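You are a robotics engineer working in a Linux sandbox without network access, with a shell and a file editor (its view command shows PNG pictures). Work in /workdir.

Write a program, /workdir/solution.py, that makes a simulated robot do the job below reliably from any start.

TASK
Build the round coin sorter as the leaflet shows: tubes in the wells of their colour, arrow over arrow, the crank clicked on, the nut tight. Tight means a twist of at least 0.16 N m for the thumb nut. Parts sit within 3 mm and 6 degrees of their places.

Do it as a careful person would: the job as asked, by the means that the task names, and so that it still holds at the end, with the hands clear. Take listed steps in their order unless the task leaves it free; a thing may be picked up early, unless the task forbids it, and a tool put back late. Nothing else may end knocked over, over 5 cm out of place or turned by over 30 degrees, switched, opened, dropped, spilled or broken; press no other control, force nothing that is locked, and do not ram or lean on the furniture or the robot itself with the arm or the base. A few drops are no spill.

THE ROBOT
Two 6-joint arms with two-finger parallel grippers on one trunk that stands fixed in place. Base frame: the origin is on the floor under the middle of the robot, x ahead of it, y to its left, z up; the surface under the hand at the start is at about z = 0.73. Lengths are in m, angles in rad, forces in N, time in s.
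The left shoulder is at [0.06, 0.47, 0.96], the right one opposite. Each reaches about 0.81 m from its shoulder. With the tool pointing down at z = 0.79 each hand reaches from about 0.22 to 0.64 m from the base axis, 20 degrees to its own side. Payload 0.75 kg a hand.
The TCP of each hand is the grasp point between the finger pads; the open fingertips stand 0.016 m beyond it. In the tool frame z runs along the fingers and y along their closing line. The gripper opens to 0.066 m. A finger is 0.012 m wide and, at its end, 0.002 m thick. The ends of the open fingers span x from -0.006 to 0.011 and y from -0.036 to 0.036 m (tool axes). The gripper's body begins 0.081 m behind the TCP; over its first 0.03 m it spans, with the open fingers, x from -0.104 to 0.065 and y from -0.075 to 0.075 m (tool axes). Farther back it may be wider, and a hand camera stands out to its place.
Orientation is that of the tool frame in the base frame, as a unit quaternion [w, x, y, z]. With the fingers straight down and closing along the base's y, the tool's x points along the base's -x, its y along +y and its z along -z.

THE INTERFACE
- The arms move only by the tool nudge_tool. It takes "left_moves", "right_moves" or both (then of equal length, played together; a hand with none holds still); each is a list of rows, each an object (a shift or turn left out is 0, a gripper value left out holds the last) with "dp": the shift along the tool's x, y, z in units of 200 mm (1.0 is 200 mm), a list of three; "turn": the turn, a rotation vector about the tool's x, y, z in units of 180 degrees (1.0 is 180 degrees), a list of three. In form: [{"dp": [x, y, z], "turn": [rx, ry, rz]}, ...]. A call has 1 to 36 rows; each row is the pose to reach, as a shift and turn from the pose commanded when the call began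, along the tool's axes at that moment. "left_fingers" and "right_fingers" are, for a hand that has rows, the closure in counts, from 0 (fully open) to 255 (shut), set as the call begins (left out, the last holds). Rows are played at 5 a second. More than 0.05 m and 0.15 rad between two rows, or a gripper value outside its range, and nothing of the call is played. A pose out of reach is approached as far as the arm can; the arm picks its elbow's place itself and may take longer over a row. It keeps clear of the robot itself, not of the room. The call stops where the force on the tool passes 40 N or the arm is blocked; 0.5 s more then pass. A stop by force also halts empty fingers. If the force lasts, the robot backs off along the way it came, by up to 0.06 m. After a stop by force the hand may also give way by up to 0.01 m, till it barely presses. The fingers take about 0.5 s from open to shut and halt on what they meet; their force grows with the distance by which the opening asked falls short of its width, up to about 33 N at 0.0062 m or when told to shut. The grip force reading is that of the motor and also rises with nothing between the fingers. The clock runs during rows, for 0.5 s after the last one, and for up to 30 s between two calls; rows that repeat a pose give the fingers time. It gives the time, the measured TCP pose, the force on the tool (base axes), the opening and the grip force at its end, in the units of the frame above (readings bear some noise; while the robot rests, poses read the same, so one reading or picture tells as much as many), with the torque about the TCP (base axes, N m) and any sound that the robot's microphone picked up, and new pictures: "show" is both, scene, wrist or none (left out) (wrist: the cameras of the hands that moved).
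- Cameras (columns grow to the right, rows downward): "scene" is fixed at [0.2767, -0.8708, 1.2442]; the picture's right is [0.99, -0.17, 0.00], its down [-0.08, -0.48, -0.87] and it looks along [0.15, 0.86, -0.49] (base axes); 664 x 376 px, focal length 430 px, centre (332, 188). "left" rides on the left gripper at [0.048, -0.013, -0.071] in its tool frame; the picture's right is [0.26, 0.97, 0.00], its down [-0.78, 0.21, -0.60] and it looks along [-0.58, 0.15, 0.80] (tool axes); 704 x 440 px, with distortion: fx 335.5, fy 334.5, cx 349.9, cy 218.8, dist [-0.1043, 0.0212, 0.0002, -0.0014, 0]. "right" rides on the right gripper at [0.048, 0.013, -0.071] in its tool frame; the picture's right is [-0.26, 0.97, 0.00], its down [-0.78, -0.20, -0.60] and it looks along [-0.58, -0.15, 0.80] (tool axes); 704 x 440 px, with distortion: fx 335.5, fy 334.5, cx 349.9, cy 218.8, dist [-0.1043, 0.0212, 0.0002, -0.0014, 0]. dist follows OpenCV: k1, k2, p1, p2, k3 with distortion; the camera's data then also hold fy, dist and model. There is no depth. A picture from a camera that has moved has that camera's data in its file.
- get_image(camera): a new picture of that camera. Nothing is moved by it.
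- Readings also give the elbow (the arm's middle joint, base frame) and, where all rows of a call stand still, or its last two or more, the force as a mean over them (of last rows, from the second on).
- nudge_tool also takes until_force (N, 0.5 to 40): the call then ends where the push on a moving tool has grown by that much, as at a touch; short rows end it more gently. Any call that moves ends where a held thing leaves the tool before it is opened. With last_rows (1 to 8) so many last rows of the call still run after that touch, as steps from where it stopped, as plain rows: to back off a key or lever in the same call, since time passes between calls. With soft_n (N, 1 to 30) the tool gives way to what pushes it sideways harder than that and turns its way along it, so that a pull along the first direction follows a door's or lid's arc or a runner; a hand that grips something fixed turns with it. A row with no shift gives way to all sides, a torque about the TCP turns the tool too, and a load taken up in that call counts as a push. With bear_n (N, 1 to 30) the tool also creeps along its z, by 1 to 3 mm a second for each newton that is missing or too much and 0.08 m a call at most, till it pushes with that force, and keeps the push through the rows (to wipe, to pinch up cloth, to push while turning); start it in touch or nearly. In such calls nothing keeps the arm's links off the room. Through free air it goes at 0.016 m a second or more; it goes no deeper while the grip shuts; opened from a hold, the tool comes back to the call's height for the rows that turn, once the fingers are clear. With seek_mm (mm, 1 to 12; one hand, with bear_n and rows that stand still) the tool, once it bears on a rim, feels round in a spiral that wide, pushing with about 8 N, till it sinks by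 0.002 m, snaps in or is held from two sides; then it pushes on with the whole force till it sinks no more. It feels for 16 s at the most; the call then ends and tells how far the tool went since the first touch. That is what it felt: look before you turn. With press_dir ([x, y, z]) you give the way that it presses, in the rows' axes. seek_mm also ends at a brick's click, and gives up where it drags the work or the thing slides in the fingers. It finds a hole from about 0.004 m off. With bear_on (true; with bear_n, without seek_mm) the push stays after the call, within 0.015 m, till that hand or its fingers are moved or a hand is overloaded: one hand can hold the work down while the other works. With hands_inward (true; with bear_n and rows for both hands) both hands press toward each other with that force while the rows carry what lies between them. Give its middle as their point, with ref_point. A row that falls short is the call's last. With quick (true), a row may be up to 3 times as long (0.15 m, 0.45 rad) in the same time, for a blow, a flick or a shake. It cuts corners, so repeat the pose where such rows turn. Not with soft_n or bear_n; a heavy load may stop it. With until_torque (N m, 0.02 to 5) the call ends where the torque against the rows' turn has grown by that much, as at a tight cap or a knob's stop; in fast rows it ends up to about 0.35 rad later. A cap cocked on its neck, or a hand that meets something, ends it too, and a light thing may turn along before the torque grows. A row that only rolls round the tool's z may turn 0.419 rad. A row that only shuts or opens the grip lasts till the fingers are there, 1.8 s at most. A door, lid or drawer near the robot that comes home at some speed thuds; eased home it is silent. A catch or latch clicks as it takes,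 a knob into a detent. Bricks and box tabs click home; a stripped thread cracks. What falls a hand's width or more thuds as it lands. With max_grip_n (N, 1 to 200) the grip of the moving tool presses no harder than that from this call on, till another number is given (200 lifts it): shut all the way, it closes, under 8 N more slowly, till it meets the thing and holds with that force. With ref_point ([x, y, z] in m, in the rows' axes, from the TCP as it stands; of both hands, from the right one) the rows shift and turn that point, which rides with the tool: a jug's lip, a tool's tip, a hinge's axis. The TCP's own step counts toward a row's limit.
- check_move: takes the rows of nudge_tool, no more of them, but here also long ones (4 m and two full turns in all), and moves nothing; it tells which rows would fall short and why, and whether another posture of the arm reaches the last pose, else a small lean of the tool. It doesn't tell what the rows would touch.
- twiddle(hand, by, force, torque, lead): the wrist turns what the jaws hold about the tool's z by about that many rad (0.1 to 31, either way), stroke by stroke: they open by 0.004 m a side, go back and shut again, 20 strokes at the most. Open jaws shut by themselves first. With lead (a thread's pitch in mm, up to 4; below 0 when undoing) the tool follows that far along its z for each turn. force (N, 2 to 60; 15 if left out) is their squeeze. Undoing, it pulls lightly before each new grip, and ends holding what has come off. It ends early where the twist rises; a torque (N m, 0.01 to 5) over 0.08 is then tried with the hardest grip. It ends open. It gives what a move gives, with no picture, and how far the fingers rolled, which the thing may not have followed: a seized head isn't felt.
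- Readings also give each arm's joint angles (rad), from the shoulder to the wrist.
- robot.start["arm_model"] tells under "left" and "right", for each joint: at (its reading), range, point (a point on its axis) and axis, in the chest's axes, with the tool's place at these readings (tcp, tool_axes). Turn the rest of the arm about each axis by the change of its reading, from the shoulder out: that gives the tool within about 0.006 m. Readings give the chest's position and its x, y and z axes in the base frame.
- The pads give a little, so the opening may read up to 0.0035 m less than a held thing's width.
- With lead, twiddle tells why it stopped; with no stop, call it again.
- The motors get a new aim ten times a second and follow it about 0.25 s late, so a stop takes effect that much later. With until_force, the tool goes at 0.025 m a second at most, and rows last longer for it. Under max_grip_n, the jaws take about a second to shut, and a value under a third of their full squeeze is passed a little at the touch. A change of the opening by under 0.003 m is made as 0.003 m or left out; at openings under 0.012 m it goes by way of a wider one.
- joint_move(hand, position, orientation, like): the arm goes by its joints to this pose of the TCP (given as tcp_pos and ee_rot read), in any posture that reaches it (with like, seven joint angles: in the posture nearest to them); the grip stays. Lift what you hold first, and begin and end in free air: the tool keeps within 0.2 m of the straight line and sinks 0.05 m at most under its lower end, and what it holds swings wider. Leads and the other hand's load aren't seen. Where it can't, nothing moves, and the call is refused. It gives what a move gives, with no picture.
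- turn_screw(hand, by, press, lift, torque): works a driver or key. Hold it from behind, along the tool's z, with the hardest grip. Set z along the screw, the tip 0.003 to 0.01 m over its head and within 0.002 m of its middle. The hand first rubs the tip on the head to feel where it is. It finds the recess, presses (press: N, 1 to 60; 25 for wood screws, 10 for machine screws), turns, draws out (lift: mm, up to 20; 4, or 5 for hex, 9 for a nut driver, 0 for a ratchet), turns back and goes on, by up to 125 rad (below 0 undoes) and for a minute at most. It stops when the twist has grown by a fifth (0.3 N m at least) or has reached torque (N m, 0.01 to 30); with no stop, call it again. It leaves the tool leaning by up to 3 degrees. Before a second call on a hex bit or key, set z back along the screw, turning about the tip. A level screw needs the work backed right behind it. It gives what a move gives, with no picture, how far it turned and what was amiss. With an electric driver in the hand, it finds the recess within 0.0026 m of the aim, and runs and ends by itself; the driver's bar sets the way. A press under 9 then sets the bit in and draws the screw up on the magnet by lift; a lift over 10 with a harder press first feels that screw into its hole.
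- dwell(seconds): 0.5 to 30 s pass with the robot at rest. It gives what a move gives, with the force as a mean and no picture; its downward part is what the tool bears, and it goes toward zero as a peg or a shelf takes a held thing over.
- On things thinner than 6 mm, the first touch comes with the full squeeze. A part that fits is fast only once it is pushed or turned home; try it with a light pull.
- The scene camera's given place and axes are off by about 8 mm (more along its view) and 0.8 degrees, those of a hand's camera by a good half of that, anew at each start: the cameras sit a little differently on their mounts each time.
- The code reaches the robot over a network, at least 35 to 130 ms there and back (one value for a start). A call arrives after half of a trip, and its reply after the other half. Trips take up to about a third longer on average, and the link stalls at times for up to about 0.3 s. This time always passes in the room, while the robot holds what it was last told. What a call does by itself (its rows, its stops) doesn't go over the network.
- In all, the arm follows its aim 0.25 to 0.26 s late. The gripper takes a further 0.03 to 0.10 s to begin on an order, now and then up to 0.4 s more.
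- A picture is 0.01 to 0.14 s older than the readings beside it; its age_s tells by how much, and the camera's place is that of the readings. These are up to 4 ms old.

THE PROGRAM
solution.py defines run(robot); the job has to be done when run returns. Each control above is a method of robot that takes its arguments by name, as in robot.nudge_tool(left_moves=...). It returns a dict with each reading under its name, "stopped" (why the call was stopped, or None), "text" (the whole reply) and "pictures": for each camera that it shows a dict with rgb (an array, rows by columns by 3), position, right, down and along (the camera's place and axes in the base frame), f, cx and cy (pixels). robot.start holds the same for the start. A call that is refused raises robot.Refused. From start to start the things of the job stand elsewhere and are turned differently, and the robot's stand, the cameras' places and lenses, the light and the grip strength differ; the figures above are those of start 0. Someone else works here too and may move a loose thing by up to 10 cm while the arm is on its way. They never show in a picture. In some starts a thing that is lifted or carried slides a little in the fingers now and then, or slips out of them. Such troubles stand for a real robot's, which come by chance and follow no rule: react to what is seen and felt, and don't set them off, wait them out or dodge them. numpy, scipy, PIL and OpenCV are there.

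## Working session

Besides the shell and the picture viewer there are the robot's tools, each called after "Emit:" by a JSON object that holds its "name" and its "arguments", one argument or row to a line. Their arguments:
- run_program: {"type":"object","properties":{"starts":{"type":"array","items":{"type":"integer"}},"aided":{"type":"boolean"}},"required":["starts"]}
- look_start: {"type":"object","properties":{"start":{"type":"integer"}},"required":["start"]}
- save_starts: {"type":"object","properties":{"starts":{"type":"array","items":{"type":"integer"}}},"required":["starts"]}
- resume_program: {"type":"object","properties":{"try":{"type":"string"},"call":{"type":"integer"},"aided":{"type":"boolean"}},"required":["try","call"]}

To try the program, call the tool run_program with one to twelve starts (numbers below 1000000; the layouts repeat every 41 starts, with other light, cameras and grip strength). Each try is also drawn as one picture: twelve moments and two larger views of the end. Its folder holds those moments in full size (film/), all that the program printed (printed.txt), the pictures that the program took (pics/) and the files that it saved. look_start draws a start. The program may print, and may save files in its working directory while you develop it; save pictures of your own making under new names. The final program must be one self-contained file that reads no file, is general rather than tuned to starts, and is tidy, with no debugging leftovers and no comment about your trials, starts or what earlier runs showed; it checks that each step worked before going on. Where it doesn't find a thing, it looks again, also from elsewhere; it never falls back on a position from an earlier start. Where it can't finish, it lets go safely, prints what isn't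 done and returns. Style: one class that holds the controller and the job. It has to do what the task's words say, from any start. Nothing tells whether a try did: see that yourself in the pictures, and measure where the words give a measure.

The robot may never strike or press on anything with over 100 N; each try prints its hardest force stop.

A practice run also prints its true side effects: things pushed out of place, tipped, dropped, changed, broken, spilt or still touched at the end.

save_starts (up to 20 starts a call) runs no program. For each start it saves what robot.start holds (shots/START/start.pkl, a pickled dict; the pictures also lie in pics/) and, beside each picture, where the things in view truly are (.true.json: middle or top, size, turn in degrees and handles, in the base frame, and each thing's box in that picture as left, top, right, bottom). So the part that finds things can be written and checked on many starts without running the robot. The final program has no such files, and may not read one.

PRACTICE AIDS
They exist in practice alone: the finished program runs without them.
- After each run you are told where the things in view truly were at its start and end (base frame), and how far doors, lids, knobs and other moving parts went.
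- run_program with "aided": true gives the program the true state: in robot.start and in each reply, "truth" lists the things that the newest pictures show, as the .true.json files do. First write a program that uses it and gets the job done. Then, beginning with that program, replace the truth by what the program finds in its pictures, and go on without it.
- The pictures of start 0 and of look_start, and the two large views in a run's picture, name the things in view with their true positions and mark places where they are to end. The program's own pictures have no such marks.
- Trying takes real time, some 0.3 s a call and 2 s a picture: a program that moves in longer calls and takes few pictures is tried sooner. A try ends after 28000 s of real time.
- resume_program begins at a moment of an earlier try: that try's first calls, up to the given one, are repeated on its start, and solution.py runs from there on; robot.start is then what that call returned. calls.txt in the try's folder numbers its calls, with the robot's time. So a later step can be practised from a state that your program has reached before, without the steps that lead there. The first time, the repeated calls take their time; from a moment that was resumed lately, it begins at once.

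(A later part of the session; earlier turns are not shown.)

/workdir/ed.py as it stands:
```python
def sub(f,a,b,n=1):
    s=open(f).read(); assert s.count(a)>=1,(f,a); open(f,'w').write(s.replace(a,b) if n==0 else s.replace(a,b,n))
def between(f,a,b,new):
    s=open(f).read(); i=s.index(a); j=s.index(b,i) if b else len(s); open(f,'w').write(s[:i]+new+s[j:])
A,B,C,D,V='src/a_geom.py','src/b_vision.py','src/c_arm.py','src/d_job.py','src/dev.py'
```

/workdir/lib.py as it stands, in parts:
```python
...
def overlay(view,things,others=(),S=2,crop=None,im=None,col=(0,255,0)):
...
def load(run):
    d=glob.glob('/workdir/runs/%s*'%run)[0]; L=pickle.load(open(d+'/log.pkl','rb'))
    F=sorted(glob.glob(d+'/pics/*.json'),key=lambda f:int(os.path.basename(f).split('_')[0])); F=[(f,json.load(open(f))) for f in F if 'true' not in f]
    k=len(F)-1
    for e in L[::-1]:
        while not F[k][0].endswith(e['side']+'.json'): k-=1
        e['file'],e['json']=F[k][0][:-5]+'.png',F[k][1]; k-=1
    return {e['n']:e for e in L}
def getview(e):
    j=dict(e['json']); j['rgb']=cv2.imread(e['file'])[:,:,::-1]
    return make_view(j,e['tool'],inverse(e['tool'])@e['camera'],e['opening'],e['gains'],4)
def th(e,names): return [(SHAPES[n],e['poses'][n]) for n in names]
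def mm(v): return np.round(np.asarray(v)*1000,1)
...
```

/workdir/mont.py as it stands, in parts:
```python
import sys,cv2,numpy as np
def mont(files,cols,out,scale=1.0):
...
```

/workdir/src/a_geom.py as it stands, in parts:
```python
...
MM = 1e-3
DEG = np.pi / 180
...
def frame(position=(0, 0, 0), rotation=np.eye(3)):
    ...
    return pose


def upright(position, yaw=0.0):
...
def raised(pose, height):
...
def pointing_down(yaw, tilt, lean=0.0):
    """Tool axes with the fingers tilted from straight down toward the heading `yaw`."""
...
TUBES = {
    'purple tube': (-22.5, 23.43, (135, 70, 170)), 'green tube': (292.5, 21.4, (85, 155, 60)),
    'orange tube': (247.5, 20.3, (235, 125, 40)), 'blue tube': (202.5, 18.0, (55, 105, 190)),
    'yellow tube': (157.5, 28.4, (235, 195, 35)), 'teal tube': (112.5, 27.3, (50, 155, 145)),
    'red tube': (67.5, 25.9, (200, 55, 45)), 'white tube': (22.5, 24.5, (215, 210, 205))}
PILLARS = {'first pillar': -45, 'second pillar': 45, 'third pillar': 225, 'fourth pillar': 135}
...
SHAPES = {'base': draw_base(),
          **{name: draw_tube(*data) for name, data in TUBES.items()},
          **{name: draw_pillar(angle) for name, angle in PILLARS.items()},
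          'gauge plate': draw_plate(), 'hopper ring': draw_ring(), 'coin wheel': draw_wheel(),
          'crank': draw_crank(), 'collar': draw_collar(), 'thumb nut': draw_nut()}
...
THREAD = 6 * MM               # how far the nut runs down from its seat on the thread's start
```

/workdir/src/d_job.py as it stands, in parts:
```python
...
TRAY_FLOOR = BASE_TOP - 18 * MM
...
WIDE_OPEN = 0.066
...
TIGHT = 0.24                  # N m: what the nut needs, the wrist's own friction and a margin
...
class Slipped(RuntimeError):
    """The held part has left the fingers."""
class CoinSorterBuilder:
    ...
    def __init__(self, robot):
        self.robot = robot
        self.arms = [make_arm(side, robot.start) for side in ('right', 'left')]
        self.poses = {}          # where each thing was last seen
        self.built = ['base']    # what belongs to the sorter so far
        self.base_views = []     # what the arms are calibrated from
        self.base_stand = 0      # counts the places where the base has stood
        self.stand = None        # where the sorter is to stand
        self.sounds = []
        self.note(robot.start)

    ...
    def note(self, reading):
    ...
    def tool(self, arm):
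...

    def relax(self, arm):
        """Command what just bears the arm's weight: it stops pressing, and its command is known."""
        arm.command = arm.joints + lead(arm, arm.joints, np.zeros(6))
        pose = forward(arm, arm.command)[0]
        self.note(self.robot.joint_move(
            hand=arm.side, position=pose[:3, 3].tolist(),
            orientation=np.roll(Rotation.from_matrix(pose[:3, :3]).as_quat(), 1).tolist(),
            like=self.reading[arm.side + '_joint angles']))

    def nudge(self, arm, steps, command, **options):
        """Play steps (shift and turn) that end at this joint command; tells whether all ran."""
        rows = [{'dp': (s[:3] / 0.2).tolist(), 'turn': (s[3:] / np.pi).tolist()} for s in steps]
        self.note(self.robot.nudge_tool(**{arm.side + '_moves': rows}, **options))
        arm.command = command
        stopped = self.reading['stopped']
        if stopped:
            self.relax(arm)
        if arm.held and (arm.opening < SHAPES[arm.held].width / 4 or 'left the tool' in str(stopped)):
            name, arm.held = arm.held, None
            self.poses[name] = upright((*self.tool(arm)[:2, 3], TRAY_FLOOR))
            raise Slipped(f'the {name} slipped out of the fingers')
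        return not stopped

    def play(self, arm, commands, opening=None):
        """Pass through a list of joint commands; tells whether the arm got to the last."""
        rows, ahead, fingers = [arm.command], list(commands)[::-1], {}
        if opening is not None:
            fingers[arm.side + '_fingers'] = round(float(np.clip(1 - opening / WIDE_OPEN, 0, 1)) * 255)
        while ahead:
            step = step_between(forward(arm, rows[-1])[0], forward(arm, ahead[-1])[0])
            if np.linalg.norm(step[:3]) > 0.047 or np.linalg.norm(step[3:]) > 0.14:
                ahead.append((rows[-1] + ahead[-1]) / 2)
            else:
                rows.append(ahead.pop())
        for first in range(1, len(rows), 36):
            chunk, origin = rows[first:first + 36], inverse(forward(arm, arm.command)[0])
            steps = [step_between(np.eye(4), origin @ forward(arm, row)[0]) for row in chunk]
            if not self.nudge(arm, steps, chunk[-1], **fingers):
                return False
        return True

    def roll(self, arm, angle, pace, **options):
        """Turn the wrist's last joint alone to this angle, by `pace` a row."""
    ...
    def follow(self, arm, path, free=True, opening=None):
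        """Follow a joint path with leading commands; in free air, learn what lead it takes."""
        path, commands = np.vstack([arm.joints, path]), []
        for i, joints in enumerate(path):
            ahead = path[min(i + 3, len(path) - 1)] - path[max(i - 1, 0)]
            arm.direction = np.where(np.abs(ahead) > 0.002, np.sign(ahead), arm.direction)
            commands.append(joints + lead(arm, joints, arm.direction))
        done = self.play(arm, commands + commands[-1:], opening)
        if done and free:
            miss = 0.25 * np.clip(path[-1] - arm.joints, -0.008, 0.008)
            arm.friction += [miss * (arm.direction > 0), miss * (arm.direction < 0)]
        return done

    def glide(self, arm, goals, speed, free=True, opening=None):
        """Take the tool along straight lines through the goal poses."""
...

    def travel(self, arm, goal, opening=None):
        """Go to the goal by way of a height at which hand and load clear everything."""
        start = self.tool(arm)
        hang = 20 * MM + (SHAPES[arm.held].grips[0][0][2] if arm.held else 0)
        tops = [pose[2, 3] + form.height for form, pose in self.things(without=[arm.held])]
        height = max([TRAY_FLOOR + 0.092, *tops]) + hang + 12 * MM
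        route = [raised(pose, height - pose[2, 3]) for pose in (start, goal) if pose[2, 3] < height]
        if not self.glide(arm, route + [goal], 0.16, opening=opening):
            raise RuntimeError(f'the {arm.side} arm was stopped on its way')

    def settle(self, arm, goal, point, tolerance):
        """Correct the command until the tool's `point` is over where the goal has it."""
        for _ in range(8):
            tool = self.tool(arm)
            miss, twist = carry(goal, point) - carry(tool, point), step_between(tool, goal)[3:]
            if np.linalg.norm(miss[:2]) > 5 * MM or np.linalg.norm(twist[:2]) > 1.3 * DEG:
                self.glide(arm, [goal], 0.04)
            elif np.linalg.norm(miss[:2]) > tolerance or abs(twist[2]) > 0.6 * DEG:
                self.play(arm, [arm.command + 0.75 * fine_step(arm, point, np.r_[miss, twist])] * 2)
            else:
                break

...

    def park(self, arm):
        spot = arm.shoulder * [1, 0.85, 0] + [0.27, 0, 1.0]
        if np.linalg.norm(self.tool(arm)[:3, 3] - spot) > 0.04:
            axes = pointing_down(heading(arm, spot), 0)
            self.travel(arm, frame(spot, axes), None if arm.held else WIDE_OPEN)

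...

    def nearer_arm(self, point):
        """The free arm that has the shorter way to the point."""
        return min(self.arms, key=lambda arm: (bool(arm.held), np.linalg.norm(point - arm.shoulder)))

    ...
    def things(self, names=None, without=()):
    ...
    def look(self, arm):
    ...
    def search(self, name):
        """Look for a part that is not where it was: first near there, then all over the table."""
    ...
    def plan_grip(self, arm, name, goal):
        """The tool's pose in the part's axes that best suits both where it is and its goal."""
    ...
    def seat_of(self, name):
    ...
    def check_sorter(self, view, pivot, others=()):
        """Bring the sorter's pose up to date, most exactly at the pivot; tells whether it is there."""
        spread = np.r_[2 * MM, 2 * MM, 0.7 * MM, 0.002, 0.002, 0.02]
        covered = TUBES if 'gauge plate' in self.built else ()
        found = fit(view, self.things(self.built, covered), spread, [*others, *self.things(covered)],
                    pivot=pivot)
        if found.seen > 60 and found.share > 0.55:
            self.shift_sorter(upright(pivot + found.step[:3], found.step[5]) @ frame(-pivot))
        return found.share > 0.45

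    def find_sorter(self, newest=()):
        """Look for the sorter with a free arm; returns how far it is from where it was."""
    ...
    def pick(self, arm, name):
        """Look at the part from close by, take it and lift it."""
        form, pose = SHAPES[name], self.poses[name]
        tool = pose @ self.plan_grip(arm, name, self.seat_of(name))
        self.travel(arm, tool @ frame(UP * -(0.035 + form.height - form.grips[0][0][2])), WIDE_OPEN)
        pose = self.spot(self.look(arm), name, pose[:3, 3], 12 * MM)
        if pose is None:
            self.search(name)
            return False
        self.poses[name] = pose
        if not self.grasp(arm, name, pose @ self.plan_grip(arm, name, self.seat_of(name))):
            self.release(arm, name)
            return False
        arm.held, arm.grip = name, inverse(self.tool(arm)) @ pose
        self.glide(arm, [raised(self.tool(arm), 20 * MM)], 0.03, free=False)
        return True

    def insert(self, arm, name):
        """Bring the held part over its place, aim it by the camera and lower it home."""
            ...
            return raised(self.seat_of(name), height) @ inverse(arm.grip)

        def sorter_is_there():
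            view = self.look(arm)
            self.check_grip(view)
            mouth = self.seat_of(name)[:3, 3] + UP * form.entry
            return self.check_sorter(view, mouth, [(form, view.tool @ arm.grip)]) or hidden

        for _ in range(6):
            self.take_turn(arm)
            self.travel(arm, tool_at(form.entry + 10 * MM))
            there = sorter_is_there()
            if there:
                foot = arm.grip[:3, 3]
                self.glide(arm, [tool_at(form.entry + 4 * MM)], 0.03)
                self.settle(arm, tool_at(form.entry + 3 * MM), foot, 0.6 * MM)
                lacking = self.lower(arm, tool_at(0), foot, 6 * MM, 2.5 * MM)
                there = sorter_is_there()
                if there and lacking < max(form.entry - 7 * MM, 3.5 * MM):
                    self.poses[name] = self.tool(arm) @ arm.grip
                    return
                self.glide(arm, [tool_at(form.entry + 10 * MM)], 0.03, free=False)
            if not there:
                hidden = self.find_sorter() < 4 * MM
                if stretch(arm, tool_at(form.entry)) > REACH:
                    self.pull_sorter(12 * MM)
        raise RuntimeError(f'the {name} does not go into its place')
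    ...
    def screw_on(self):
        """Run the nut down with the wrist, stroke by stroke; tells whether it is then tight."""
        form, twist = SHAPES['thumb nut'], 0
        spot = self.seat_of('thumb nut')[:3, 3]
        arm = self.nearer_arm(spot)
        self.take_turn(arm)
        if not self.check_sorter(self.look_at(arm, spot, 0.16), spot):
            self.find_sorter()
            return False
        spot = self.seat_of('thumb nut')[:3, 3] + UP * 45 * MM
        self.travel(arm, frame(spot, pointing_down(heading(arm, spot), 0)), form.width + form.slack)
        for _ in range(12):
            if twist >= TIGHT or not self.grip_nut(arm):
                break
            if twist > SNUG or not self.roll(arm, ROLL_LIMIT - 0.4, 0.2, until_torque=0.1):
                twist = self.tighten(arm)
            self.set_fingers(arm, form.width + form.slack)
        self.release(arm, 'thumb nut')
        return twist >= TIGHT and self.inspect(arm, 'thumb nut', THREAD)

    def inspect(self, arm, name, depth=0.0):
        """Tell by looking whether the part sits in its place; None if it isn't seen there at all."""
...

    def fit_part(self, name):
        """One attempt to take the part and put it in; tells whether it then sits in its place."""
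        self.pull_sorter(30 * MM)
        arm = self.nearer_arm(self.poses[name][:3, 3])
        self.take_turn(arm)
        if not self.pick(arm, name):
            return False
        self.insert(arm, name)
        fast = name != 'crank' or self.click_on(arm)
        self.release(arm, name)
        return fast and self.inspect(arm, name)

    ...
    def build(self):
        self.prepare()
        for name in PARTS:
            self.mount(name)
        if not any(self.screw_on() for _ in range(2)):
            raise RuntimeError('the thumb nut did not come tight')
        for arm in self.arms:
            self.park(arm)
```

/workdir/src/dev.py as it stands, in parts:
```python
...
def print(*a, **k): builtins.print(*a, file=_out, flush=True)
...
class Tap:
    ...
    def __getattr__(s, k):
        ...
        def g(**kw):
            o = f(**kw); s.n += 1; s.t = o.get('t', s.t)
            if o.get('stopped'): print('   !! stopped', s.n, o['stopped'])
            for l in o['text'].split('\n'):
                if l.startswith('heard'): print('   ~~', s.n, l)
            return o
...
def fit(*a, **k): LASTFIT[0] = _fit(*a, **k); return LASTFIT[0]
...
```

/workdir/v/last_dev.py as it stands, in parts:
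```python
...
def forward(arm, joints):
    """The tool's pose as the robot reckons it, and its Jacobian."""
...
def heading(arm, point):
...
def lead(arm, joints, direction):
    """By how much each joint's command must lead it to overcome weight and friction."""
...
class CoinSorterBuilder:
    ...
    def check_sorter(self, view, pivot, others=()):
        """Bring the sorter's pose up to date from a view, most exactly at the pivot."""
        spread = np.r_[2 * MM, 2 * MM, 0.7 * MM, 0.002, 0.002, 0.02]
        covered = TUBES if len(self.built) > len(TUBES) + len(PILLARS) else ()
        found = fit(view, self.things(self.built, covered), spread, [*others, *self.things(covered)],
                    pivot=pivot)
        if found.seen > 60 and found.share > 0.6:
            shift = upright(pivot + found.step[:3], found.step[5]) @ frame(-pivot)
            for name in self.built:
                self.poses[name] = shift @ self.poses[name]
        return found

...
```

```bash
cd /workdir && python3 - <<'E'
from lib import *
for r in ('018_start10','018_start1','018_start8'):
  for f in sorted(glob.glob('runs/%s/ck_*.pkl'%r),key=lambda f:pickle.load(open(f,'rb'))['reading']['t']):
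    s=pickle.load(open(f,'rb'))
    D=[a.command-a.joints-lead(a,a.joints,a.direction) for a in s['arms']]
    if np.abs(D).max()>.009: print(f[9:],s['reading']['t'],[mm(d).round().tolist() for d in D], mm(s['arms'][0].friction).round().tolist())
E
```

```text
start10/ck_purple_tube.pkl 206.1 [[-2.0, 11.0, 5.0, 2.0, -2.0, -6.0], [0.0, -6.0, 3.0, 2.0, -2.0, 1.0]] [[1.0, -4.0, 1.0, 1.0, 2.0, 2.0], [-1.0, 2.0, -0.0, -2.0, -0.0, -2.0]]
start10/ck_green_tube.pkl 249.1 [[-1.0, 14.0, 5.0, -0.0, -2.0, -4.0], [-0.0, -2.0, 2.0, -1.0, -0.0, -1.0]] [[1.0, -4.0, 1.0, 1.0, 2.0, 2.0], [-1.0, 2.0, -0.0, -2.0, -0.0, -2.0]]
start10/ck_orange_tube.pkl 278.2 [[-1.0, 15.0, 5.0, -0.0, -3.0, -4.0], [-0.0, -3.0, 7.0, 4.0, -4.0, -3.0]] [[1.0, -4.0, 1.0, 1.0, 2.0, 2.0], [-1.0, 2.0, -0.0, -2.0, -0.0, -2.0]]
start10/ck_blue_tube.pkl 319.2 [[-1.0, 16.0, 6.0, 0.0, -3.0, -5.0], [1.0, 3.0, -3.0, -0.0, 4.0, 0.0]] [[1.0, -4.0, 1.0, 1.0, 2.0, 2.0], [-1.0, 2.0, -0.0, -2.0, -0.0, -2.0]]
start10/ck_yellow_tube.pkl 348.9 [[-1.0, 16.0, 6.0, 0.0, -3.0, -5.0], [1.0, 0.0, 1.0, -4.0, 1.0, 5.0]] [[1.0, -4.0, 1.0, 1.0, 2.0, 2.0], [-1.0, 2.0, -0.0, -2.0, -0.0, -2.0]]
start10/ck_teal_tube.pkl 376.7 [[-1.0, 16.0, 6.0, 0.0, -3.0, -5.0], [-1.0, 1.0, 1.0, -2.0, 2.0, -3.0]] [[1.0, -4.0, 1.0, 1.0, 2.0, 2.0], [-1.0, 2.0, -0.0, -2.0, -0.0, -2.0]]
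start10/ck_red_tube.pkl 406.4 [[-1.0, 16.0, 6.0, 0.0, -3.0, -5.0], [1.0, 0.0, 0.0, 3.0, 0.0, -1.0]] [[1.0, -4.0, 1.0, 1.0, 2.0, 2.0], [-1.0, 2.0, -0.0, -2.0, -0.0, -2.0]]
start10/ck_white_tube.pkl 443.9 [[-1.0, 16.0, 6.0, 0.0, -4.0, -5.0], [-2.0, 3.0, -5.0, -1.0, 6.0, -4.0]] [[1.0, -4.0, 1.0, 1.0, 2.0, 2.0], [-1.0, 2.0, -0.0, -2.0, -0.0, -2.0]]
start10/ck_first_pillar.pkl 477.7 [[-1.0, 16.0, 6.0, 0.0, -4.0, -5.0], [-2.0, 5.0, -5.0, -1.0, 1.0, -5.0]] [[1.0, -4.0, 1.0, 1.0, 2.0, 2.0], [-1.0, 2.0, -0.0, -2.0, -0.0, -2.0]]
start10/ck_second_pillar.pkl 510.5 [[-1.0, 16.0, 6.0, 0.0, -4.0, -5.0], [-1.0, 1.0, 7.0, 2.0, 0.0, -1.0]] [[1.0, -4.0, 1.0, 1.0, 2.0, 2.0], [-1.0, 2.0, -0.0, -2.0, -0.0, -2.0]]
start10/ck_third_pillar.pkl 539.8 [[-1.0, 16.0, 6.0, 0.0, -4.0, -5.0], [0.0, -1.0, 0.0, -1.0, 2.0, -4.0]] [[1.0, -4.0, 1.0, 1.0, 2.0, 2.0], [-1.0, 2.0, -0.0, -2.0, -0.0, -2.0]]
start10/ck_fourth_pillar.pkl 570.3 [[-1.0, 16.0, 6.0, 0.0, -4.0, -5.0], [1.0, 4.0, -5.0, 1.0, 2.0, -3.0]] [[1.0, -4.0, 1.0, 1.0, 2.0, 2.0], [-1.0, 2.0, -0.0, -2.0, -0.0, -2.0]]
start10/ck_gauge_plate.pkl 601.6 [[-1.0, 16.0, 6.0, 0.0, -4.0, -5.0], [3.0, -0.0, 3.0, -0.0, -5.0, 1.0]] [[1.0, -4.0, 1.0, 1.0, 2.0, 2.0], [-1.0, 2.0, -0.0, -2.0, -0.0, -2.0]]
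start10/ck_hopper_ring.pkl 651.1 [[11.0, 48.0, -63.0, 2.0, 22.0, -22.0], [2.0, -9.0, 4.0, 2.0, -10.0, -7.0]] [[2.0, -3.0, 4.0, 1.0, 3.0, 2.0], [-0.0, 2.0, -4.0, -2.0, -3.0, -1.0]]
start10/ck_end.pkl 732.9 [[-10.0, 22.0, -15.0, 2.0, -8.0, -45.0], [4.0, 20.0, -10.0, -1.0, -2.0, 4.0]] [[-5.0, 30.0, -8.0, 2.0, 1.0, -4.0], [-2.0, 12.0, -43.0, 2.0, 6.0, -36.0]]
start1/ck_purple_tube.pkl 185.4 [[5.0, 10.0, 11.0, -4.0, -6.0, 4.0], [1.0, -4.0, -5.0, 3.0, 3.0, -0.0]] [[-1.0, -3.0, 6.0, 0.0, 1.0, -1.0], [1.0, -1.0, -4.0, 2.0, -4.0, -0.0]]
start1/ck_green_tube.pkl 222.3 [[4.0, 15.0, 11.0, -3.0, -7.0, 3.0], [-1.0, 0.0, -3.0, 2.0, 3.0, -3.0]] [[-1.0, -3.0, 6.0, 0.0, 1.0, -1.0], [1.0, -1.0, -4.0, 2.0, -4.0, -0.0]]
start1/ck_orange_tube.pkl 257.5 [[3.0, 17.0, 10.0, -3.0, -6.0, 4.0], [0.0, 1.0, -4.0, -0.0, 3.0, -2.0]] [[-1.0, -3.0, 6.0, 0.0, 1.0, -1.0], [1.0, -1.0, -4.0, 2.0, -4.0, -0.0]]
start1/ck_blue_tube.pkl 320.9 [[3.0, 19.0, 10.0, -2.0, -6.0, 4.0], [-0.0, 1.0, 0.0, -2.0, -2.0, -0.0]] [[-1.0, -3.0, 6.0, 0.0, 1.0, -1.0], [1.0, -1.0, -4.0, 2.0, -4.0, -0.0]]
start1/ck_yellow_tube.pkl 352.5 [[3.0, 19.0, 9.0, -2.0, -6.0, 4.0], [0.0, -1.0, 2.0, -0.0, -1.0, -3.0]] [[-1.0, -3.0, 6.0, 0.0, 1.0, -1.0], [1.0, -1.0, -4.0, 2.0, -4.0, -0.0]]
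start1/ck_teal_tube.pkl 384.6 [[3.0, 20.0, 10.0, -2.0, -6.0, 4.0], [-0.0, 2.0, -0.0, 1.0, 1.0, -5.0]] [[-1.0, -3.0, 6.0, 0.0, 1.0, -1.0], [1.0, -1.0, -4.0, 2.0, -4.0, -0.0]]
start1/ck_red_tube.pkl 467.8 [[3.0, 20.0, 10.0, -2.0, -6.0, 4.0], [-1.0, 1.0, -2.0, 2.0, -2.0, -2.0]] [[-1.0, -3.0, 6.0, 0.0, 1.0, -1.0], [1.0, -1.0, -4.0, 2.0, -4.0, -0.0]]
start1/ck_white_tube.pkl 528.8 [[3.0, 20.0, 10.0, -2.0, -6.0, 4.0], [1.0, -0.0, -2.0, -0.0, 5.0, -2.0]] [[-1.0, -3.0, 6.0, 0.0, 1.0, -1.0], [1.0, -1.0, -4.0, 2.0, -4.0, -0.0]]
start1/ck_first_pillar.pkl 563.7 [[3.0, 20.0, 10.0, -2.0, -6.0, 4.0], [0.0, -3.0, 2.0, 0.0, -2.0, -2.0]] [[-1.0, -3.0, 6.0, 0.0, 1.0, -1.0], [1.0, -1.0, -4.0, 2.0, -4.0, -0.0]]
start1/ck_second_pillar.pkl 597.6 [[3.0, 20.0, 10.0, -2.0, -6.0, 4.0], [1.0, 9.0, 0.0, -3.0, -2.0, 4.0]] [[-1.0, -3.0, 6.0, 0.0, 1.0, -1.0], [1.0, -1.0, -4.0, 2.0, -4.0, -0.0]]
start1/ck_third_pillar.pkl 645.5 [[3.0, 20.0, 10.0, -2.0, -6.0, 4.0], [1.0, -2.0, -1.0, -1.0, 1.0, -1.0]] [[-1.0, -3.0, 6.0, 0.0, 1.0, -1.0], [1.0, -1.0, -4.0, 2.0, -4.0, -0.0]]
start1/ck_fourth_pillar.pkl 677.8 [[3.0, 20.0, 10.0, -2.0, -6.0, 4.0], [-0.0, -3.0, 6.0, 0.0, -1.0, -1.0]] [[-1.0, -3.0, 6.0, 0.0, 1.0, -1.0], [1.0, -1.0, -4.0, 2.0, -4.0, -0.0]]
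start1/ck_gauge_plate.pkl 708.3 [[3.0, 20.0, 10.0, -2.0, -6.0, 4.0], [0.0, -0.0, 0.0, -0.0, 2.0, 0.0]] [[-1.0, -3.0, 6.0, 0.0, 1.0, -1.0], [1.0, -1.0, -4.0, 2.0, -4.0, -0.0]]
start1/ck_hopper_ring.pkl 879.8 [[-1.0, 0.0, -1.0, 1.0, -0.0, -1.0], [-1.0, 14.0, -7.0, 3.0, -6.0, -4.0]] [[-1.0, -6.0, 6.0, 1.0, -2.0, 1.0], [0.0, -4.0, 1.0, 0.0, -3.0, -0.0]]
start1/ck_coin_wheel.pkl 909.5 [[3.0, 2.0, -5.0, -4.0, 6.0, 6.0], [0.0, 16.0, -8.0, -1.0, -6.0, -1.0]] [[-0.0, -4.0, 4.0, -0.0, 1.0, 2.0], [1.0, -3.0, -2.0, -0.0, -2.0, -2.0]]
start1/ck_crank.pkl 954.6 [[-1.0, 14.0, -9.0, 2.0, -1.0, 3.0], [1.0, -2.0, 2.0, -1.0, -0.0, 3.0]] [[-0.0, -4.0, 4.0, -0.0, 3.0, 2.0], [-0.0, -3.0, -2.0, 0.0, -2.0, -2.0]]
start1/ck_collar.pkl 1005.8 [[1.0, 0.0, -2.0, -2.0, 3.0, 3.0], [1.0, 18.0, -12.0, 2.0, -2.0, -4.0]] [[-0.0, -5.0, 6.0, -1.0, 2.0, 3.0], [-0.0, -3.0, -2.0, -0.0, -4.0, 0.0]]
start1/ck_thumb_nut.pkl 1057.0 [[1.0, 2.0, -0.0, 0.0, -3.0, -5.0], [2.0, 22.0, -12.0, 2.0, -2.0, -1.0]] [[0.0, -3.0, 4.0, -1.0, 1.0, 3.0], [1.0, -2.0, -3.0, -2.0, -3.0, 2.0]]
start1/ck_screw.pkl 1091.1 [[2.0, 2.0, 1.0, 2.0, -1.0, 1.0], [2.0, 22.0, -10.0, 2.0, -4.0, -1.0]] [[-0.0, -2.0, 2.0, -2.0, -1.0, 2.0], [2.0, -3.0, -2.0, -0.0, -2.0, 0.0]]
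start1/ck_end.pkl 1232.3 [[-1.0, 5.0, -1.0, 0.0, -1.0, -3.0], [2.0, 24.0, -10.0, 2.0, -3.0, -2.0]] [[-1.0, -1.0, 4.0, -0.0, 0.0, 1.0], [2.0, -1.0, -1.0, 2.0, 1.0, 1.0]]
start8/ck_purple_tube.pkl 189.7 [[0.0, 12.0, -8.0, -2.0, -0.0, -2.0], [0.0, 0.0, -3.0, 3.0, 6.0, 0.0]] [[-1.0, -2.0, 1.0, 0.0, 1.0, -0.0], [0.0, 1.0, -3.0, 0.0, 0.0, -1.0]]
start8/ck_green_tube.pkl 232.3 [[1.0, 16.0, -7.0, -1.0, -1.0, -2.0], [-0.0, -4.0, 4.0, 1.0, -5.0, -1.0]] [[-1.0, -2.0, 1.0, 0.0, 1.0, -0.0], [0.0, 1.0, -3.0, 0.0, 0.0, -1.0]]
start8/ck_orange_tube.pkl 261.6 [[0.0, 17.0, -7.0, -1.0, -1.0, -0.0], [0.0, -1.0, -0.0, -0.0, 1.0, -2.0]] [[-1.0, -2.0, 1.0, 0.0, 1.0, -0.0], [0.0, 1.0, -3.0, 0.0, 0.0, -1.0]]
start8/ck_blue_tube.pkl 302.2 [[-0.0, 19.0, -8.0, -1.0, 0.0, -1.0], [2.0, 2.0, -2.0, -2.0, 2.0, 1.0]] [[-1.0, -2.0, 1.0, 0.0, 1.0, -0.0], [0.0, 1.0, -3.0, 0.0, 0.0, -1.0]]
start8/ck_yellow_tube.pkl 329.7 [[-0.0, 19.0, -8.0, -1.0, 0.0, -1.0], [1.0, 1.0, 4.0, 0.0, -3.0, -2.0]] [[-1.0, -2.0, 1.0, 0.0, 1.0, -0.0], [0.0, 1.0, -3.0, 0.0, 0.0, -1.0]]
start8/ck_teal_tube.pkl 390.6 [[-0.0, 20.0, -7.0, -1.0, -0.0, -1.0], [2.0, 0.0, 5.0, -1.0, -4.0, -2.0]] [[-1.0, -2.0, 1.0, 0.0, 1.0, -0.0], [0.0, 1.0, -3.0, 0.0, 0.0, -1.0]]
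start8/ck_red_tube.pkl 419.2 [[-0.0, 20.0, -7.0, -1.0, -0.0, -1.0], [-0.0, 2.0, 1.0, 0.0, -1.0, -1.0]] [[-1.0, -2.0, 1.0, 0.0, 1.0, -0.0], [0.0, 1.0, -3.0, 0.0, 0.0, -1.0]]
start8/ck_white_tube.pkl 445.4 [[-0.0, 20.0, -7.0, -1.0, -0.0, -1.0], [-0.0, 0.0, -2.0, -1.0, 3.0, 0.0]] [[-1.0, -2.0, 1.0, 0.0, 1.0, -0.0], [0.0, 1.0, -3.0, 0.0, 0.0, -1.0]]
start8/ck_first_pillar.pkl 472.9 [[-0.0, 20.0, -7.0, -1.0, -0.0, -1.0], [1.0, -3.0, 10.0, -3.0, -8.0, -2.0]] [[-1.0, -2.0, 1.0, 0.0, 1.0, -0.0], [0.0, 1.0, -3.0, 0.0, 0.0, -1.0]]
start8/ck_second_pillar.pkl 503.2 [[-0.0, 20.0, -7.0, -1.0, -0.0, -1.0], [-1.0, 2.0, 3.0, -4.0, 1.0, 2.0]] [[-1.0, -2.0, 1.0, 0.0, 1.0, -0.0], [0.0, 1.0, -3.0, 0.0, 0.0, -1.0]]
start8/ck_third_pillar.pkl 535.7 [[-0.0, 20.0, -7.0, -1.0, -0.0, -1.0], [-0.0, -1.0, 4.0, 1.0, -4.0, -4.0]] [[-1.0, -2.0, 1.0, 0.0, 1.0, -0.0], [0.0, 1.0, -3.0, 0.0, 0.0, -1.0]]
start8/ck_fourth_pillar.pkl 575.0 [[-0.0, 20.0, -7.0, -1.0, -0.0, -1.0], [1.0, 4.0, -5.0, -4.0, 6.0, -0.0]] [[-1.0, -2.0, 1.0, 0.0, 1.0, -0.0], [0.0, 1.0, -3.0, 0.0, 0.0, -1.0]]
start8/ck_gauge_plate.pkl 605.6 [[-0.0, 20.0, -7.0, -1.0, -0.0, -1.0], [0.0, 2.0, -2.0, 0.0, 1.0, -3.0]] [[-1.0, -2.0, 1.0, 0.0, 1.0, -0.0], [0.0, 1.0, -3.0, 0.0, 0.0, -1.0]]
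```

```bash
cd /workdir && python3 - <<'E'
from lib import *
L=load('018_start1')
ims=[]
for n in (683,740):
    e=L[n]; v=getview(e)
    ims.append(overlay(v,th(e,[b for b in e['built'] if b not in TUBES]),th(e,TUBES),S=2)[:700,250:1150])
mont(ims,2,'v/m.png',1)
E
```

```text
Traceback (most recent call last):
  File "<stdin>", line 5, in <module>
KeyError: 683
```

View /workdir/v/m.png

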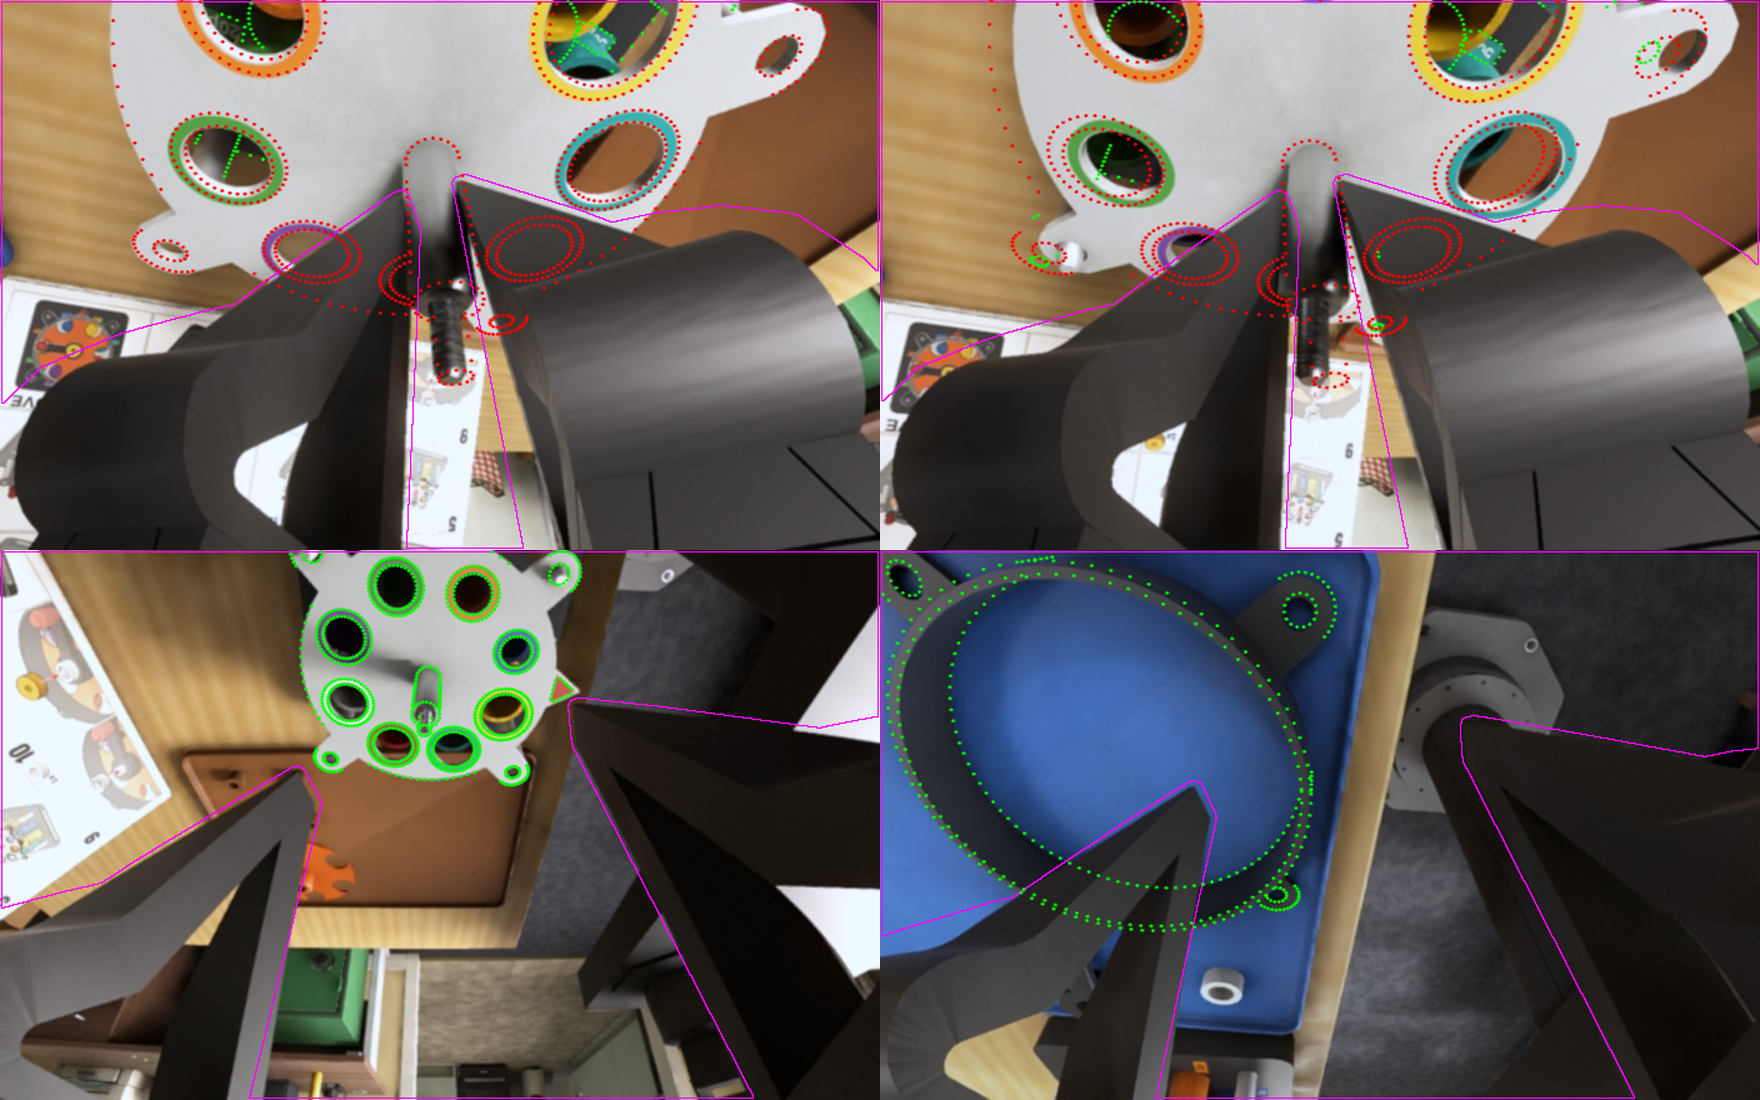

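```bash
cd /workdir && sed -i "s|d=glob.glob('/workdir/runs/%s\*'%run)\[0\]|d=sorted(glob.glob('/workdir/runs/%s*'%run),key=len)[0]|" lib.py && python3 - <<'E'
from lib import *
L=load('018_start1')
ims=[]
for n in (683,740):
    e=L[n]; v=getview(e)
    ims.append(overlay(v,th(e,[b for b in e['built'] if b not in TUBES]),th(e,TUBES),S=2)[:700,250:1150])
mont(ims,2,'v/m.png',.85)
E
```

```text
(no output)
```

View /workdir/v/m.png

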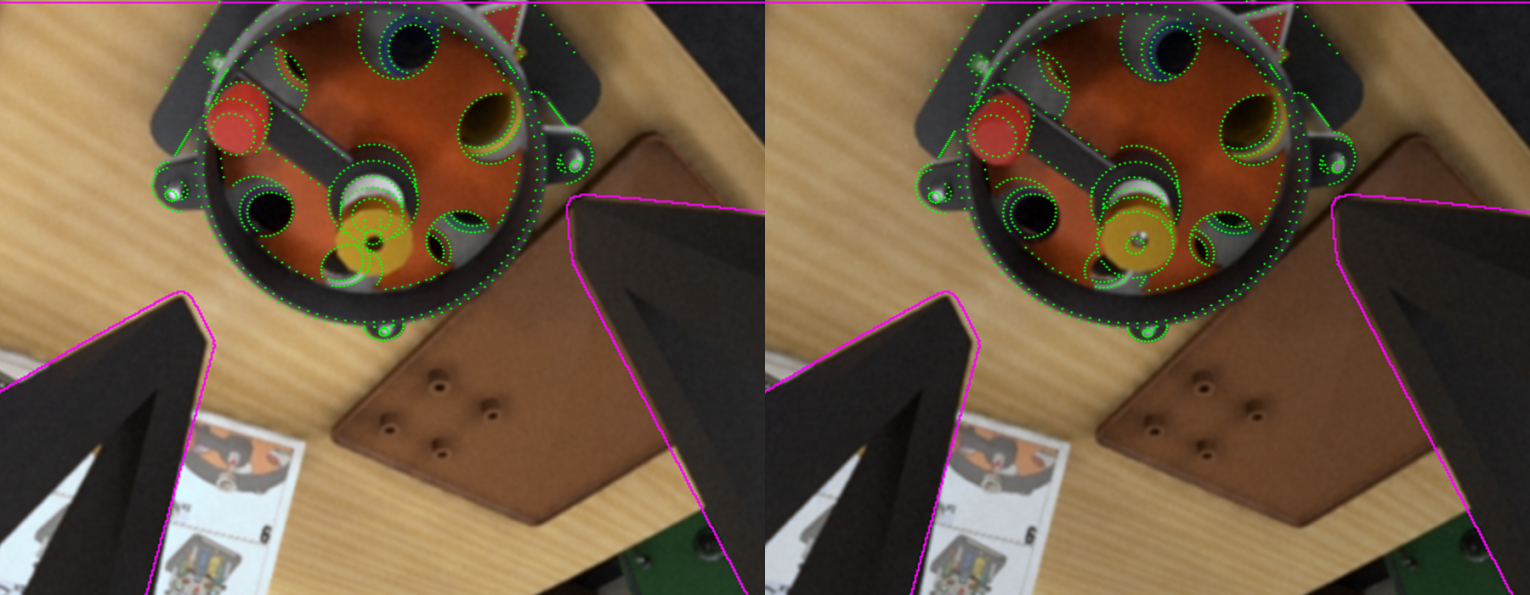

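```bash
cd /workdir && cat > st.py <<'E'
import re,glob,collections,sys
D=collections.defaultdict(list)
for f in sorted(sum((glob.glob('runs/%s*/log.txt'%a) for a in sys.argv[1:]),[])):
    cur=None;R=collections.defaultdict(list)
    for l in open(f):
        m=re.search('== checkpoint (.*)',l)
        if m: cur=m.group(1)
        m=re.search(r'lower \(0.006, 0.0025\) \[(.*?)\]',l)
        if m: R[cur].append('%.0f'%float(m.group(1).split()[2]))
    for k,v in R.items(): D[k].append('>'.join(v))
for k,v in D.items(): print('%-14s'%k,' '.join('%-6s'%a for a in v))
E
python3 st.py 017 018; awk '/checkpoint teal/,/checkpoint white/' runs/018_start1/log.txt | cut -c1-150 | grep -v plan
```

```text
purple tube    1      1      0      0      1      0      1     
green tube     0      0      -0     1      0      0      1     
orange tube    0      1      0      10>1   1      1      0     
blue tube      0      0      0      -1     -0     11>0   0     
yellow tube    1      1      1      10     0      11>12>0 11>0  
teal tube      12>12>0 1      1      11>11>-0 0      1      0     
red tube       1      1      1      11>-0  1      -0     0     
white tube     12>0   12>1   0      -0     -0     1      1     
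first pillar   -0     0      1      1      -0     -1     -0    
second pillar  -1     0      0      12>0   -0     1      0     
third pillar   0>1>1>1>1 1      0      1      0      13>1   -1    
fourth pillar  0      -0>-0>14>0>13>0>-0 -0     -0     1      1     
gauge plate    0      -0>0>0>0>-0 1      1      7     
hopper ring    1      1     
coin wheel     1      0     
crank          1      1     
collar         -1     8>0   
thumb nut      0      0     
[212 385] == checkpoint teal tube
[214 388]   spot teal tube [368.3 146.7 733.4] y0.0 l0.0 [ 2.6 -1.  -0.6]
[215 389]    settle 0 [-0.4  0.3 -0.2] [ 0.2  0.3 -0. ]
[217 392]    lower (0.015,) [ 0.3 -0.5 -0. ] [-0.1  0.1 -0. ] off [-0.7 -6.7  5.4 -5.  -4.6  3.1] [2.2, -3.6, 4.3] 0.0457
[217 392]    settle 0 [ 0.3 -0.5 -0. ] [-0.1  0.1 -0. ]
[218 394]   grasp teal tube True 32.6 33.5
[221 399]   grip n121 s0.96 d[1.3 0.3 0.5] r[0.1 0.  0. ]
[221 399]   sorter n507 s0.88 d[-0.5  0.2 -0.1] r[-0.3  0.  -0.1] 
[227 406]    settle 5 [-0.2  0.5  0. ] [ 0.2  0.1 -0.1]
[233 421]    lower (0.006, 0.0025) [ 1.5 -2.3 10.8] [-0.4 -0.1 -0.1] off [-1.3 -7.   2.6 -2.1 -1.3  1.1] [6.3, -7.5, 10.2] 0.0326
[234 421]   grip n113 s0.96 d[ 0.1  0.  -0.3] r[ 0.6  2.3 -0. ]
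[234 421]   sorter n526 s0.86 d[ 0.2  0.2 -0.1] r[-0.3  0.1 -0. ] 
[237 425]   grip n122 s0.96 d[-0.  0.  0.] r[-0.  0.  0.]
[237 425]   sorter n520 s0.89 d[-0.2 -0.1  0.1] r[-0.3  0.1 -0. ] 
[245 434]    settle 7 [ 0.2 -0.3  1.2] [ 0.3  0.  -0.1]
[249 443]    lower (0.006, 0.0025) [ 0.6 -4.  11.2] [-0.7 -0.1  0.3] off [ 0.2 -2.1 -3.8 -1.4  2.7 -2.4] [-12.9, 17.1, 3.6] 0.0326
[250 443]   grip n117 s0.94 d[-0.1  0.   0.1] r[0.1 4.1 0. ]
[250 443]   sorter n528 s0.87 d[-0.1 -0.  -0.3] r[-0.4  0.1 -0. ] 
[253 447]   grip n123 s0.98 d[-0.  -0.   0.1] r[-0.  0. -0.]
[253 447]   sorter n526 s0.87 d[ 0.3 -0.1 -0.1] r[-0.3  0.1 -0. ] 
[255 449]    settle 1 [-0.3 -0.3 -1.4] [-0.1 -0.  -0.1]
[261 460]    lower (0.006, 0.0025) [ 0.4 -0.8 -0.3] [-0.2 -0.2 -0.1] off [-2.8 -8.2  2.2  2.9 -1.5 -1.7] [2.4, -2.9, 6.4] 0.0326
[262 460]   grip n99 s0.99 d[ 0.   0.  -0.3] r[ 0.1  2.  -0. ]
[262 460]   sorter n527 s0.82 d[-0.3 -0.2  0.2] r[-0.5  0.1 -0. ] 
[266 468]   sorter n829 s0.78 d[0.5 0.3 0.2] r[0.  0.2 0.1] 
[266 468] INSPECT teal tube True [ 0.2  0.5 -0.2] [ 0.1  0.1 -0. ] real 918
[266 468] == checkpoint red tube
[268 471]   spot red tube [368.1 279.3 733. ] y0.0 l0.0 [-0.7 -0.7  1. ]
[269 473]    settle 0 [-0.1  0.2  1. ] [-0.1 -0.3  0.3]
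[271 476]    lower (0.015,) [ 1.3 -0.8  0.7] [-0.3 -0.2  0.4] off [-1.8 -4.2  7.   0.4 -8.6 -2.9] [2.7, -1.0, 5.5] 0.0435
[272 477]    settle 1 [ 0.2 -0.4 -0.3] [-0.2 -0.2  0.4]
[273 479]   grasp red tube True 31.3 32.1
[276 485]   grip n102 s0.98 d[ 0.2 -0.6  0.4] r[ 0.   0.3 -0. ]
[276 485]   sorter n379 s0.81 d[-0.5  0.4 -0.3] r[-0.1 -0.   0. ] 
[281 491]    settle 4 [-0.   0.3  1.6] [0.1 0.2 0. ]
[285 500]    lower (0.006, 0.0025) [ 3.  -1.9 10.7] [-0.5 -0.2 -0. ] off [-0.5 -6.8  1.3 -1.1 -0.8 -0.1] [8.2, -11.6, 10.6] 0.0313
[286 500]   grip n100 s0.93 d[-0.  -0.  -0.1] r[-0.3  2.1  0.1]
[286 500]   sorter n297 s0.74 d[ 0.  -0.3  0.1] r[-0.1  0.  -0. ] 
[289 504]   grip n104 s0.98 d[-0. -0.  0.] r[ 0.1  0.  -0. ]
[289 504]   sorter n383 s0.81 d[ 0.   0.1 -0. ] r[-0.1  0.  -0. ] 
[297 512]    settle 7 [0.5 0.3 1.1] [0.2 0.1 0.1]
[303 523]    lower (0.006, 0.0025) [ 2.2 -0.9 -0.4] [-0.3 -0.1 -0.1] off [-0.4 -8.5 -3.9  0.8  2.5 -3.6] [-7.6, 9.7, 3.2] 0.0313
[304 523]   grip n86 s0.94 d[ 0.1 -0.  -0.3] r[ 0.3  2.4 -0.1]
[304 523]   sorter n230 s0.67 d[-0.  -0.1  0.1] r[-0.2  0.   0. ] 
[308 529]   sorter n803 s0.77 d[ 0.4 -0.2 -0.1] r[ 0.1  0.  -0.1] 
[308 529] INSPECT red tube True [-0.5 -0.1 -0.1] [-0.1  0.1 -0. ] real 1046
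[308 529] == checkpoint white tube
```

```bash
cd /workdir && cat > e3.py <<'E'
from ed import *
import re
between(D,"    def relax(self","    def play(self",'''    def relax(self, arm):
        """Command what just bears the arm's weight: it stops pressing, and its command is known."""
        arm.command = arm.joints + lead(arm, arm.joints, np.zeros(6))
        pose = forward(arm, arm.command)[0]
        try:
            self.note(self.robot.joint_move(
                hand=arm.side, position=pose[:3, 3].tolist(),
                orientation=np.roll(Rotation.from_matrix(pose[:3, :3]).as_quat(), 1).tolist(),
                like=self.reading[arm.side + '_joint angles']))
        except self.robot.Refused:
            arm.command = arm.joints

    def nudge(self, arm, steps, command, **options):
        """Play steps (shift and turn) that end at this joint command; tells whether all ran."""
        rows = [{'dp': (s[:3] / 0.2).tolist(), 'turn': (s[3:] / np.pi).tolist()} for s in steps]
        self.note(self.robot.nudge_tool(**{arm.side + '_moves': rows}, **options))
        arm.command = command
        lost = 'left the tool' in str(self.reading['stopped'])
        cut_short = self.reading['stopped'] or 'out of reach' in self.reading['text']
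        if cut_short:
            self.relax(arm)
        if arm.held and (lost or arm.opening < SHAPES[arm.held].width / 4):
            name, arm.held = arm.held, None
            self.poses[name] = upright((*self.tool(arm)[:2, 3], TRAY_FLOOR))
            raise Slipped(f'the {name} slipped out of the fingers')
        return not cut_short

''')
sub(D,'''        if done and free:
            miss = 0.25 * np.clip(path[-1] - arm.joints, -0.008, 0.008)
''','''        if done and free and np.abs(path[-1] - arm.joints).max() > 0.04:
            self.relax(arm)
            return False
        if done and free:
            miss = 0.25 * np.clip(path[-1] - arm.joints, -0.008, 0.008)
''')
between(D,"    def travel(self","    def settle(self",'''    def fly(self, arm, goal, opening=None):
        """Go to the goal by way of a height at which hand and load clear everything."""
        hang = 20 * MM + (SHAPES[arm.held].grips[0][0][2] if arm.held else 0)
        tops = [pose[2, 3] + form.height for form, pose in self.things(without=[arm.held])]
        height = max([TRAY_FLOOR + 0.092, *tops]) + hang + 12 * MM
        for _ in range(2):
            route = [raised(pose, height - pose[2, 3]) for pose in (self.tool(arm), goal)
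                     if pose[2, 3] < height]
            if self.glide(arm, route + [goal], 0.16, opening=opening):
                return
        raise RuntimeError(f'the {arm.side} arm was stopped on its way')

    def park(self, arm):
        spot = arm.shoulder * [1, 0.85, 0] + [0.27, 0, 1.0]
        if np.linalg.norm(self.tool(arm)[:3, 3] - spot) > 0.04:
            axes = pointing_down(heading(arm, spot), 0)
            self.fly(arm, frame(spot, axes), None if arm.held else WIDE_OPEN)

    def travel(self, arm, goal, opening=None):
        """Get the other arm out of the way and go to the goal."""
        self.park(self.arms[arm is self.arms[0]])
        self.fly(arm, goal, opening)

''')
s=open(D).read()
i=s.rindex("    def park(self"); j=s.index("    def nearer_arm(self"); s=s[:i]+s[j:]
s=re.sub(r"\n *self\.take_turn\(arm\)","",s); open(D,'w').write(s)
sub(D,"abs(twist[2]) > 0.6 * DEG","abs(twist[2]) > 0.45 * DEG")
sub(D,"covered = TUBES if 'gauge plate' in self.built else ()","covered = TUBES if len(self.built) > len(TUBES) + len(PILLARS) else ()")
sub(D,"        for _ in range(6):\n            self.travel(arm, tool_at","        for attempt in range(6):\n            self.travel(arm, tool_at")
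sub(D,"lacking < max(form.entry - 7 * MM, 3.5 * MM)","lacking < (3.5 + 0.7 * attempt) * MM")
sub(D,'''        pose = self.spot(self.look(arm), name, pose[:3, 3], 12 * MM)
        if pose is None:
            self.search(name)
            return False
''','''        view = self.look(arm)
        if np.linalg.norm(pose[:2, 3] - self.seat_of(name)[:2, 3]) < 10 * MM:
            # The part is in its place already, but may sit high or askew there.
            found = fit(view, [(form, pose)], np.r_[[3 * MM] * 3, [2 * DEG] * 3], self.things(self.built),
                        (10, 7, 5, 3, 2, 2))
            pose = found.pose if found.share > 0.45 else None
        else:
            pose = self.spot(view, name, pose[:3, 3], 12 * MM)
        if pose is None:
            self.search(name)
            return False
''')
sub(D,'''        if not self.pick(arm, name):
            return False
        self.insert(arm, name)''','''        if arm is not self.builder:
            self.take_over(arm, name)
        if not self.pick(arm, name):
            return False
        self.insert(arm, name)''')
sub(D,'''    def fit_part(self, name):''','''    def take_over(self, arm, name):
        """Let the arm see the sorter from where it will hold the part, which may hide it then."""
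        mouth = raised(self.seat_of(name), SHAPES[name].entry)
        self.travel(arm, raised(mouth, 30 * MM) @ self.plan_grip(arm, name, self.seat_of(name)))
        if self.check_sorter(self.look(arm), mouth[:3, 3]):
            self.builder = arm
        else:
            self.find_sorter()

    def fit_part(self, name):''')
sub(D,"        self.sounds = []\n","        self.builder = self.arms[1]   # the arm by whose camera the sorter's pose is known\n        self.sounds = []\n")
sub(D,"        return twist >= TIGHT and self.inspect(arm, 'thumb nut', THREAD)","        self.builder = arm\n        return twist >= TIGHT")
sub(D,'''            raise RuntimeError('the thumb nut did not come tight')
        for arm''','''            raise RuntimeError('the thumb nut did not come tight')
        if not self.inspect(self.builder, 'thumb nut', THREAD):
            raise RuntimeError('the thumb nut is tight but not down on the collar')
        for arm''')
sub(V,"if l.startswith('heard'):","if l.startswith('heard') or 'short' in l or 'reach' in l or 'clear' in l:")
E
python3 e3.py; grep -n "take_turn" src/*.py; cat > x1.py <<'E'
b.build()
E
sed -n '/def survey/,/def sight_base/p' src/d_job.py
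```

```text
    def survey(self, arm, names):
        """Look over the arm's side of the table until the named parts are found."""
        for x, y in PART_AIMS:
            if all(name in self.poses for name in names):
                return
            aim = np.array([x, y * np.sign(arm.shoulder[1]), TRAY_FLOOR])
            view = self.look_at(arm, aim, 0.33)
            for name in names:
                if name not in self.poses:
                    pose = self.spot(view, name, aim, 0.21)
                    if pose is not None:
                        self.poses[name] = pose

    def search(self, name):
        """Look for a part that is not where it was: first near there, then all over the table."""
        last = self.poses.pop(name)[:2, 3]
        aims = [(x, y * side) for x, y in PART_AIMS for side in (-1, 1)]
        for aim in [last, *sorted(aims, key=lambda aim: np.linalg.norm(aim - last))]:
            aim = np.r_[aim, TRAY_FLOOR]
            arm = self.nearer_arm(aim)
            pose = self.spot(self.look_at(arm, aim, 0.3), name, aim, 0.13, any_yaw=True)
            if pose is not None:
                self.poses[name] = pose
                return
        raise RuntimeError(f'the {name} was not found')

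    # ------------------------------------------------------------ calibration

    def sight_base(self, view, centre, radius, yaws):
```

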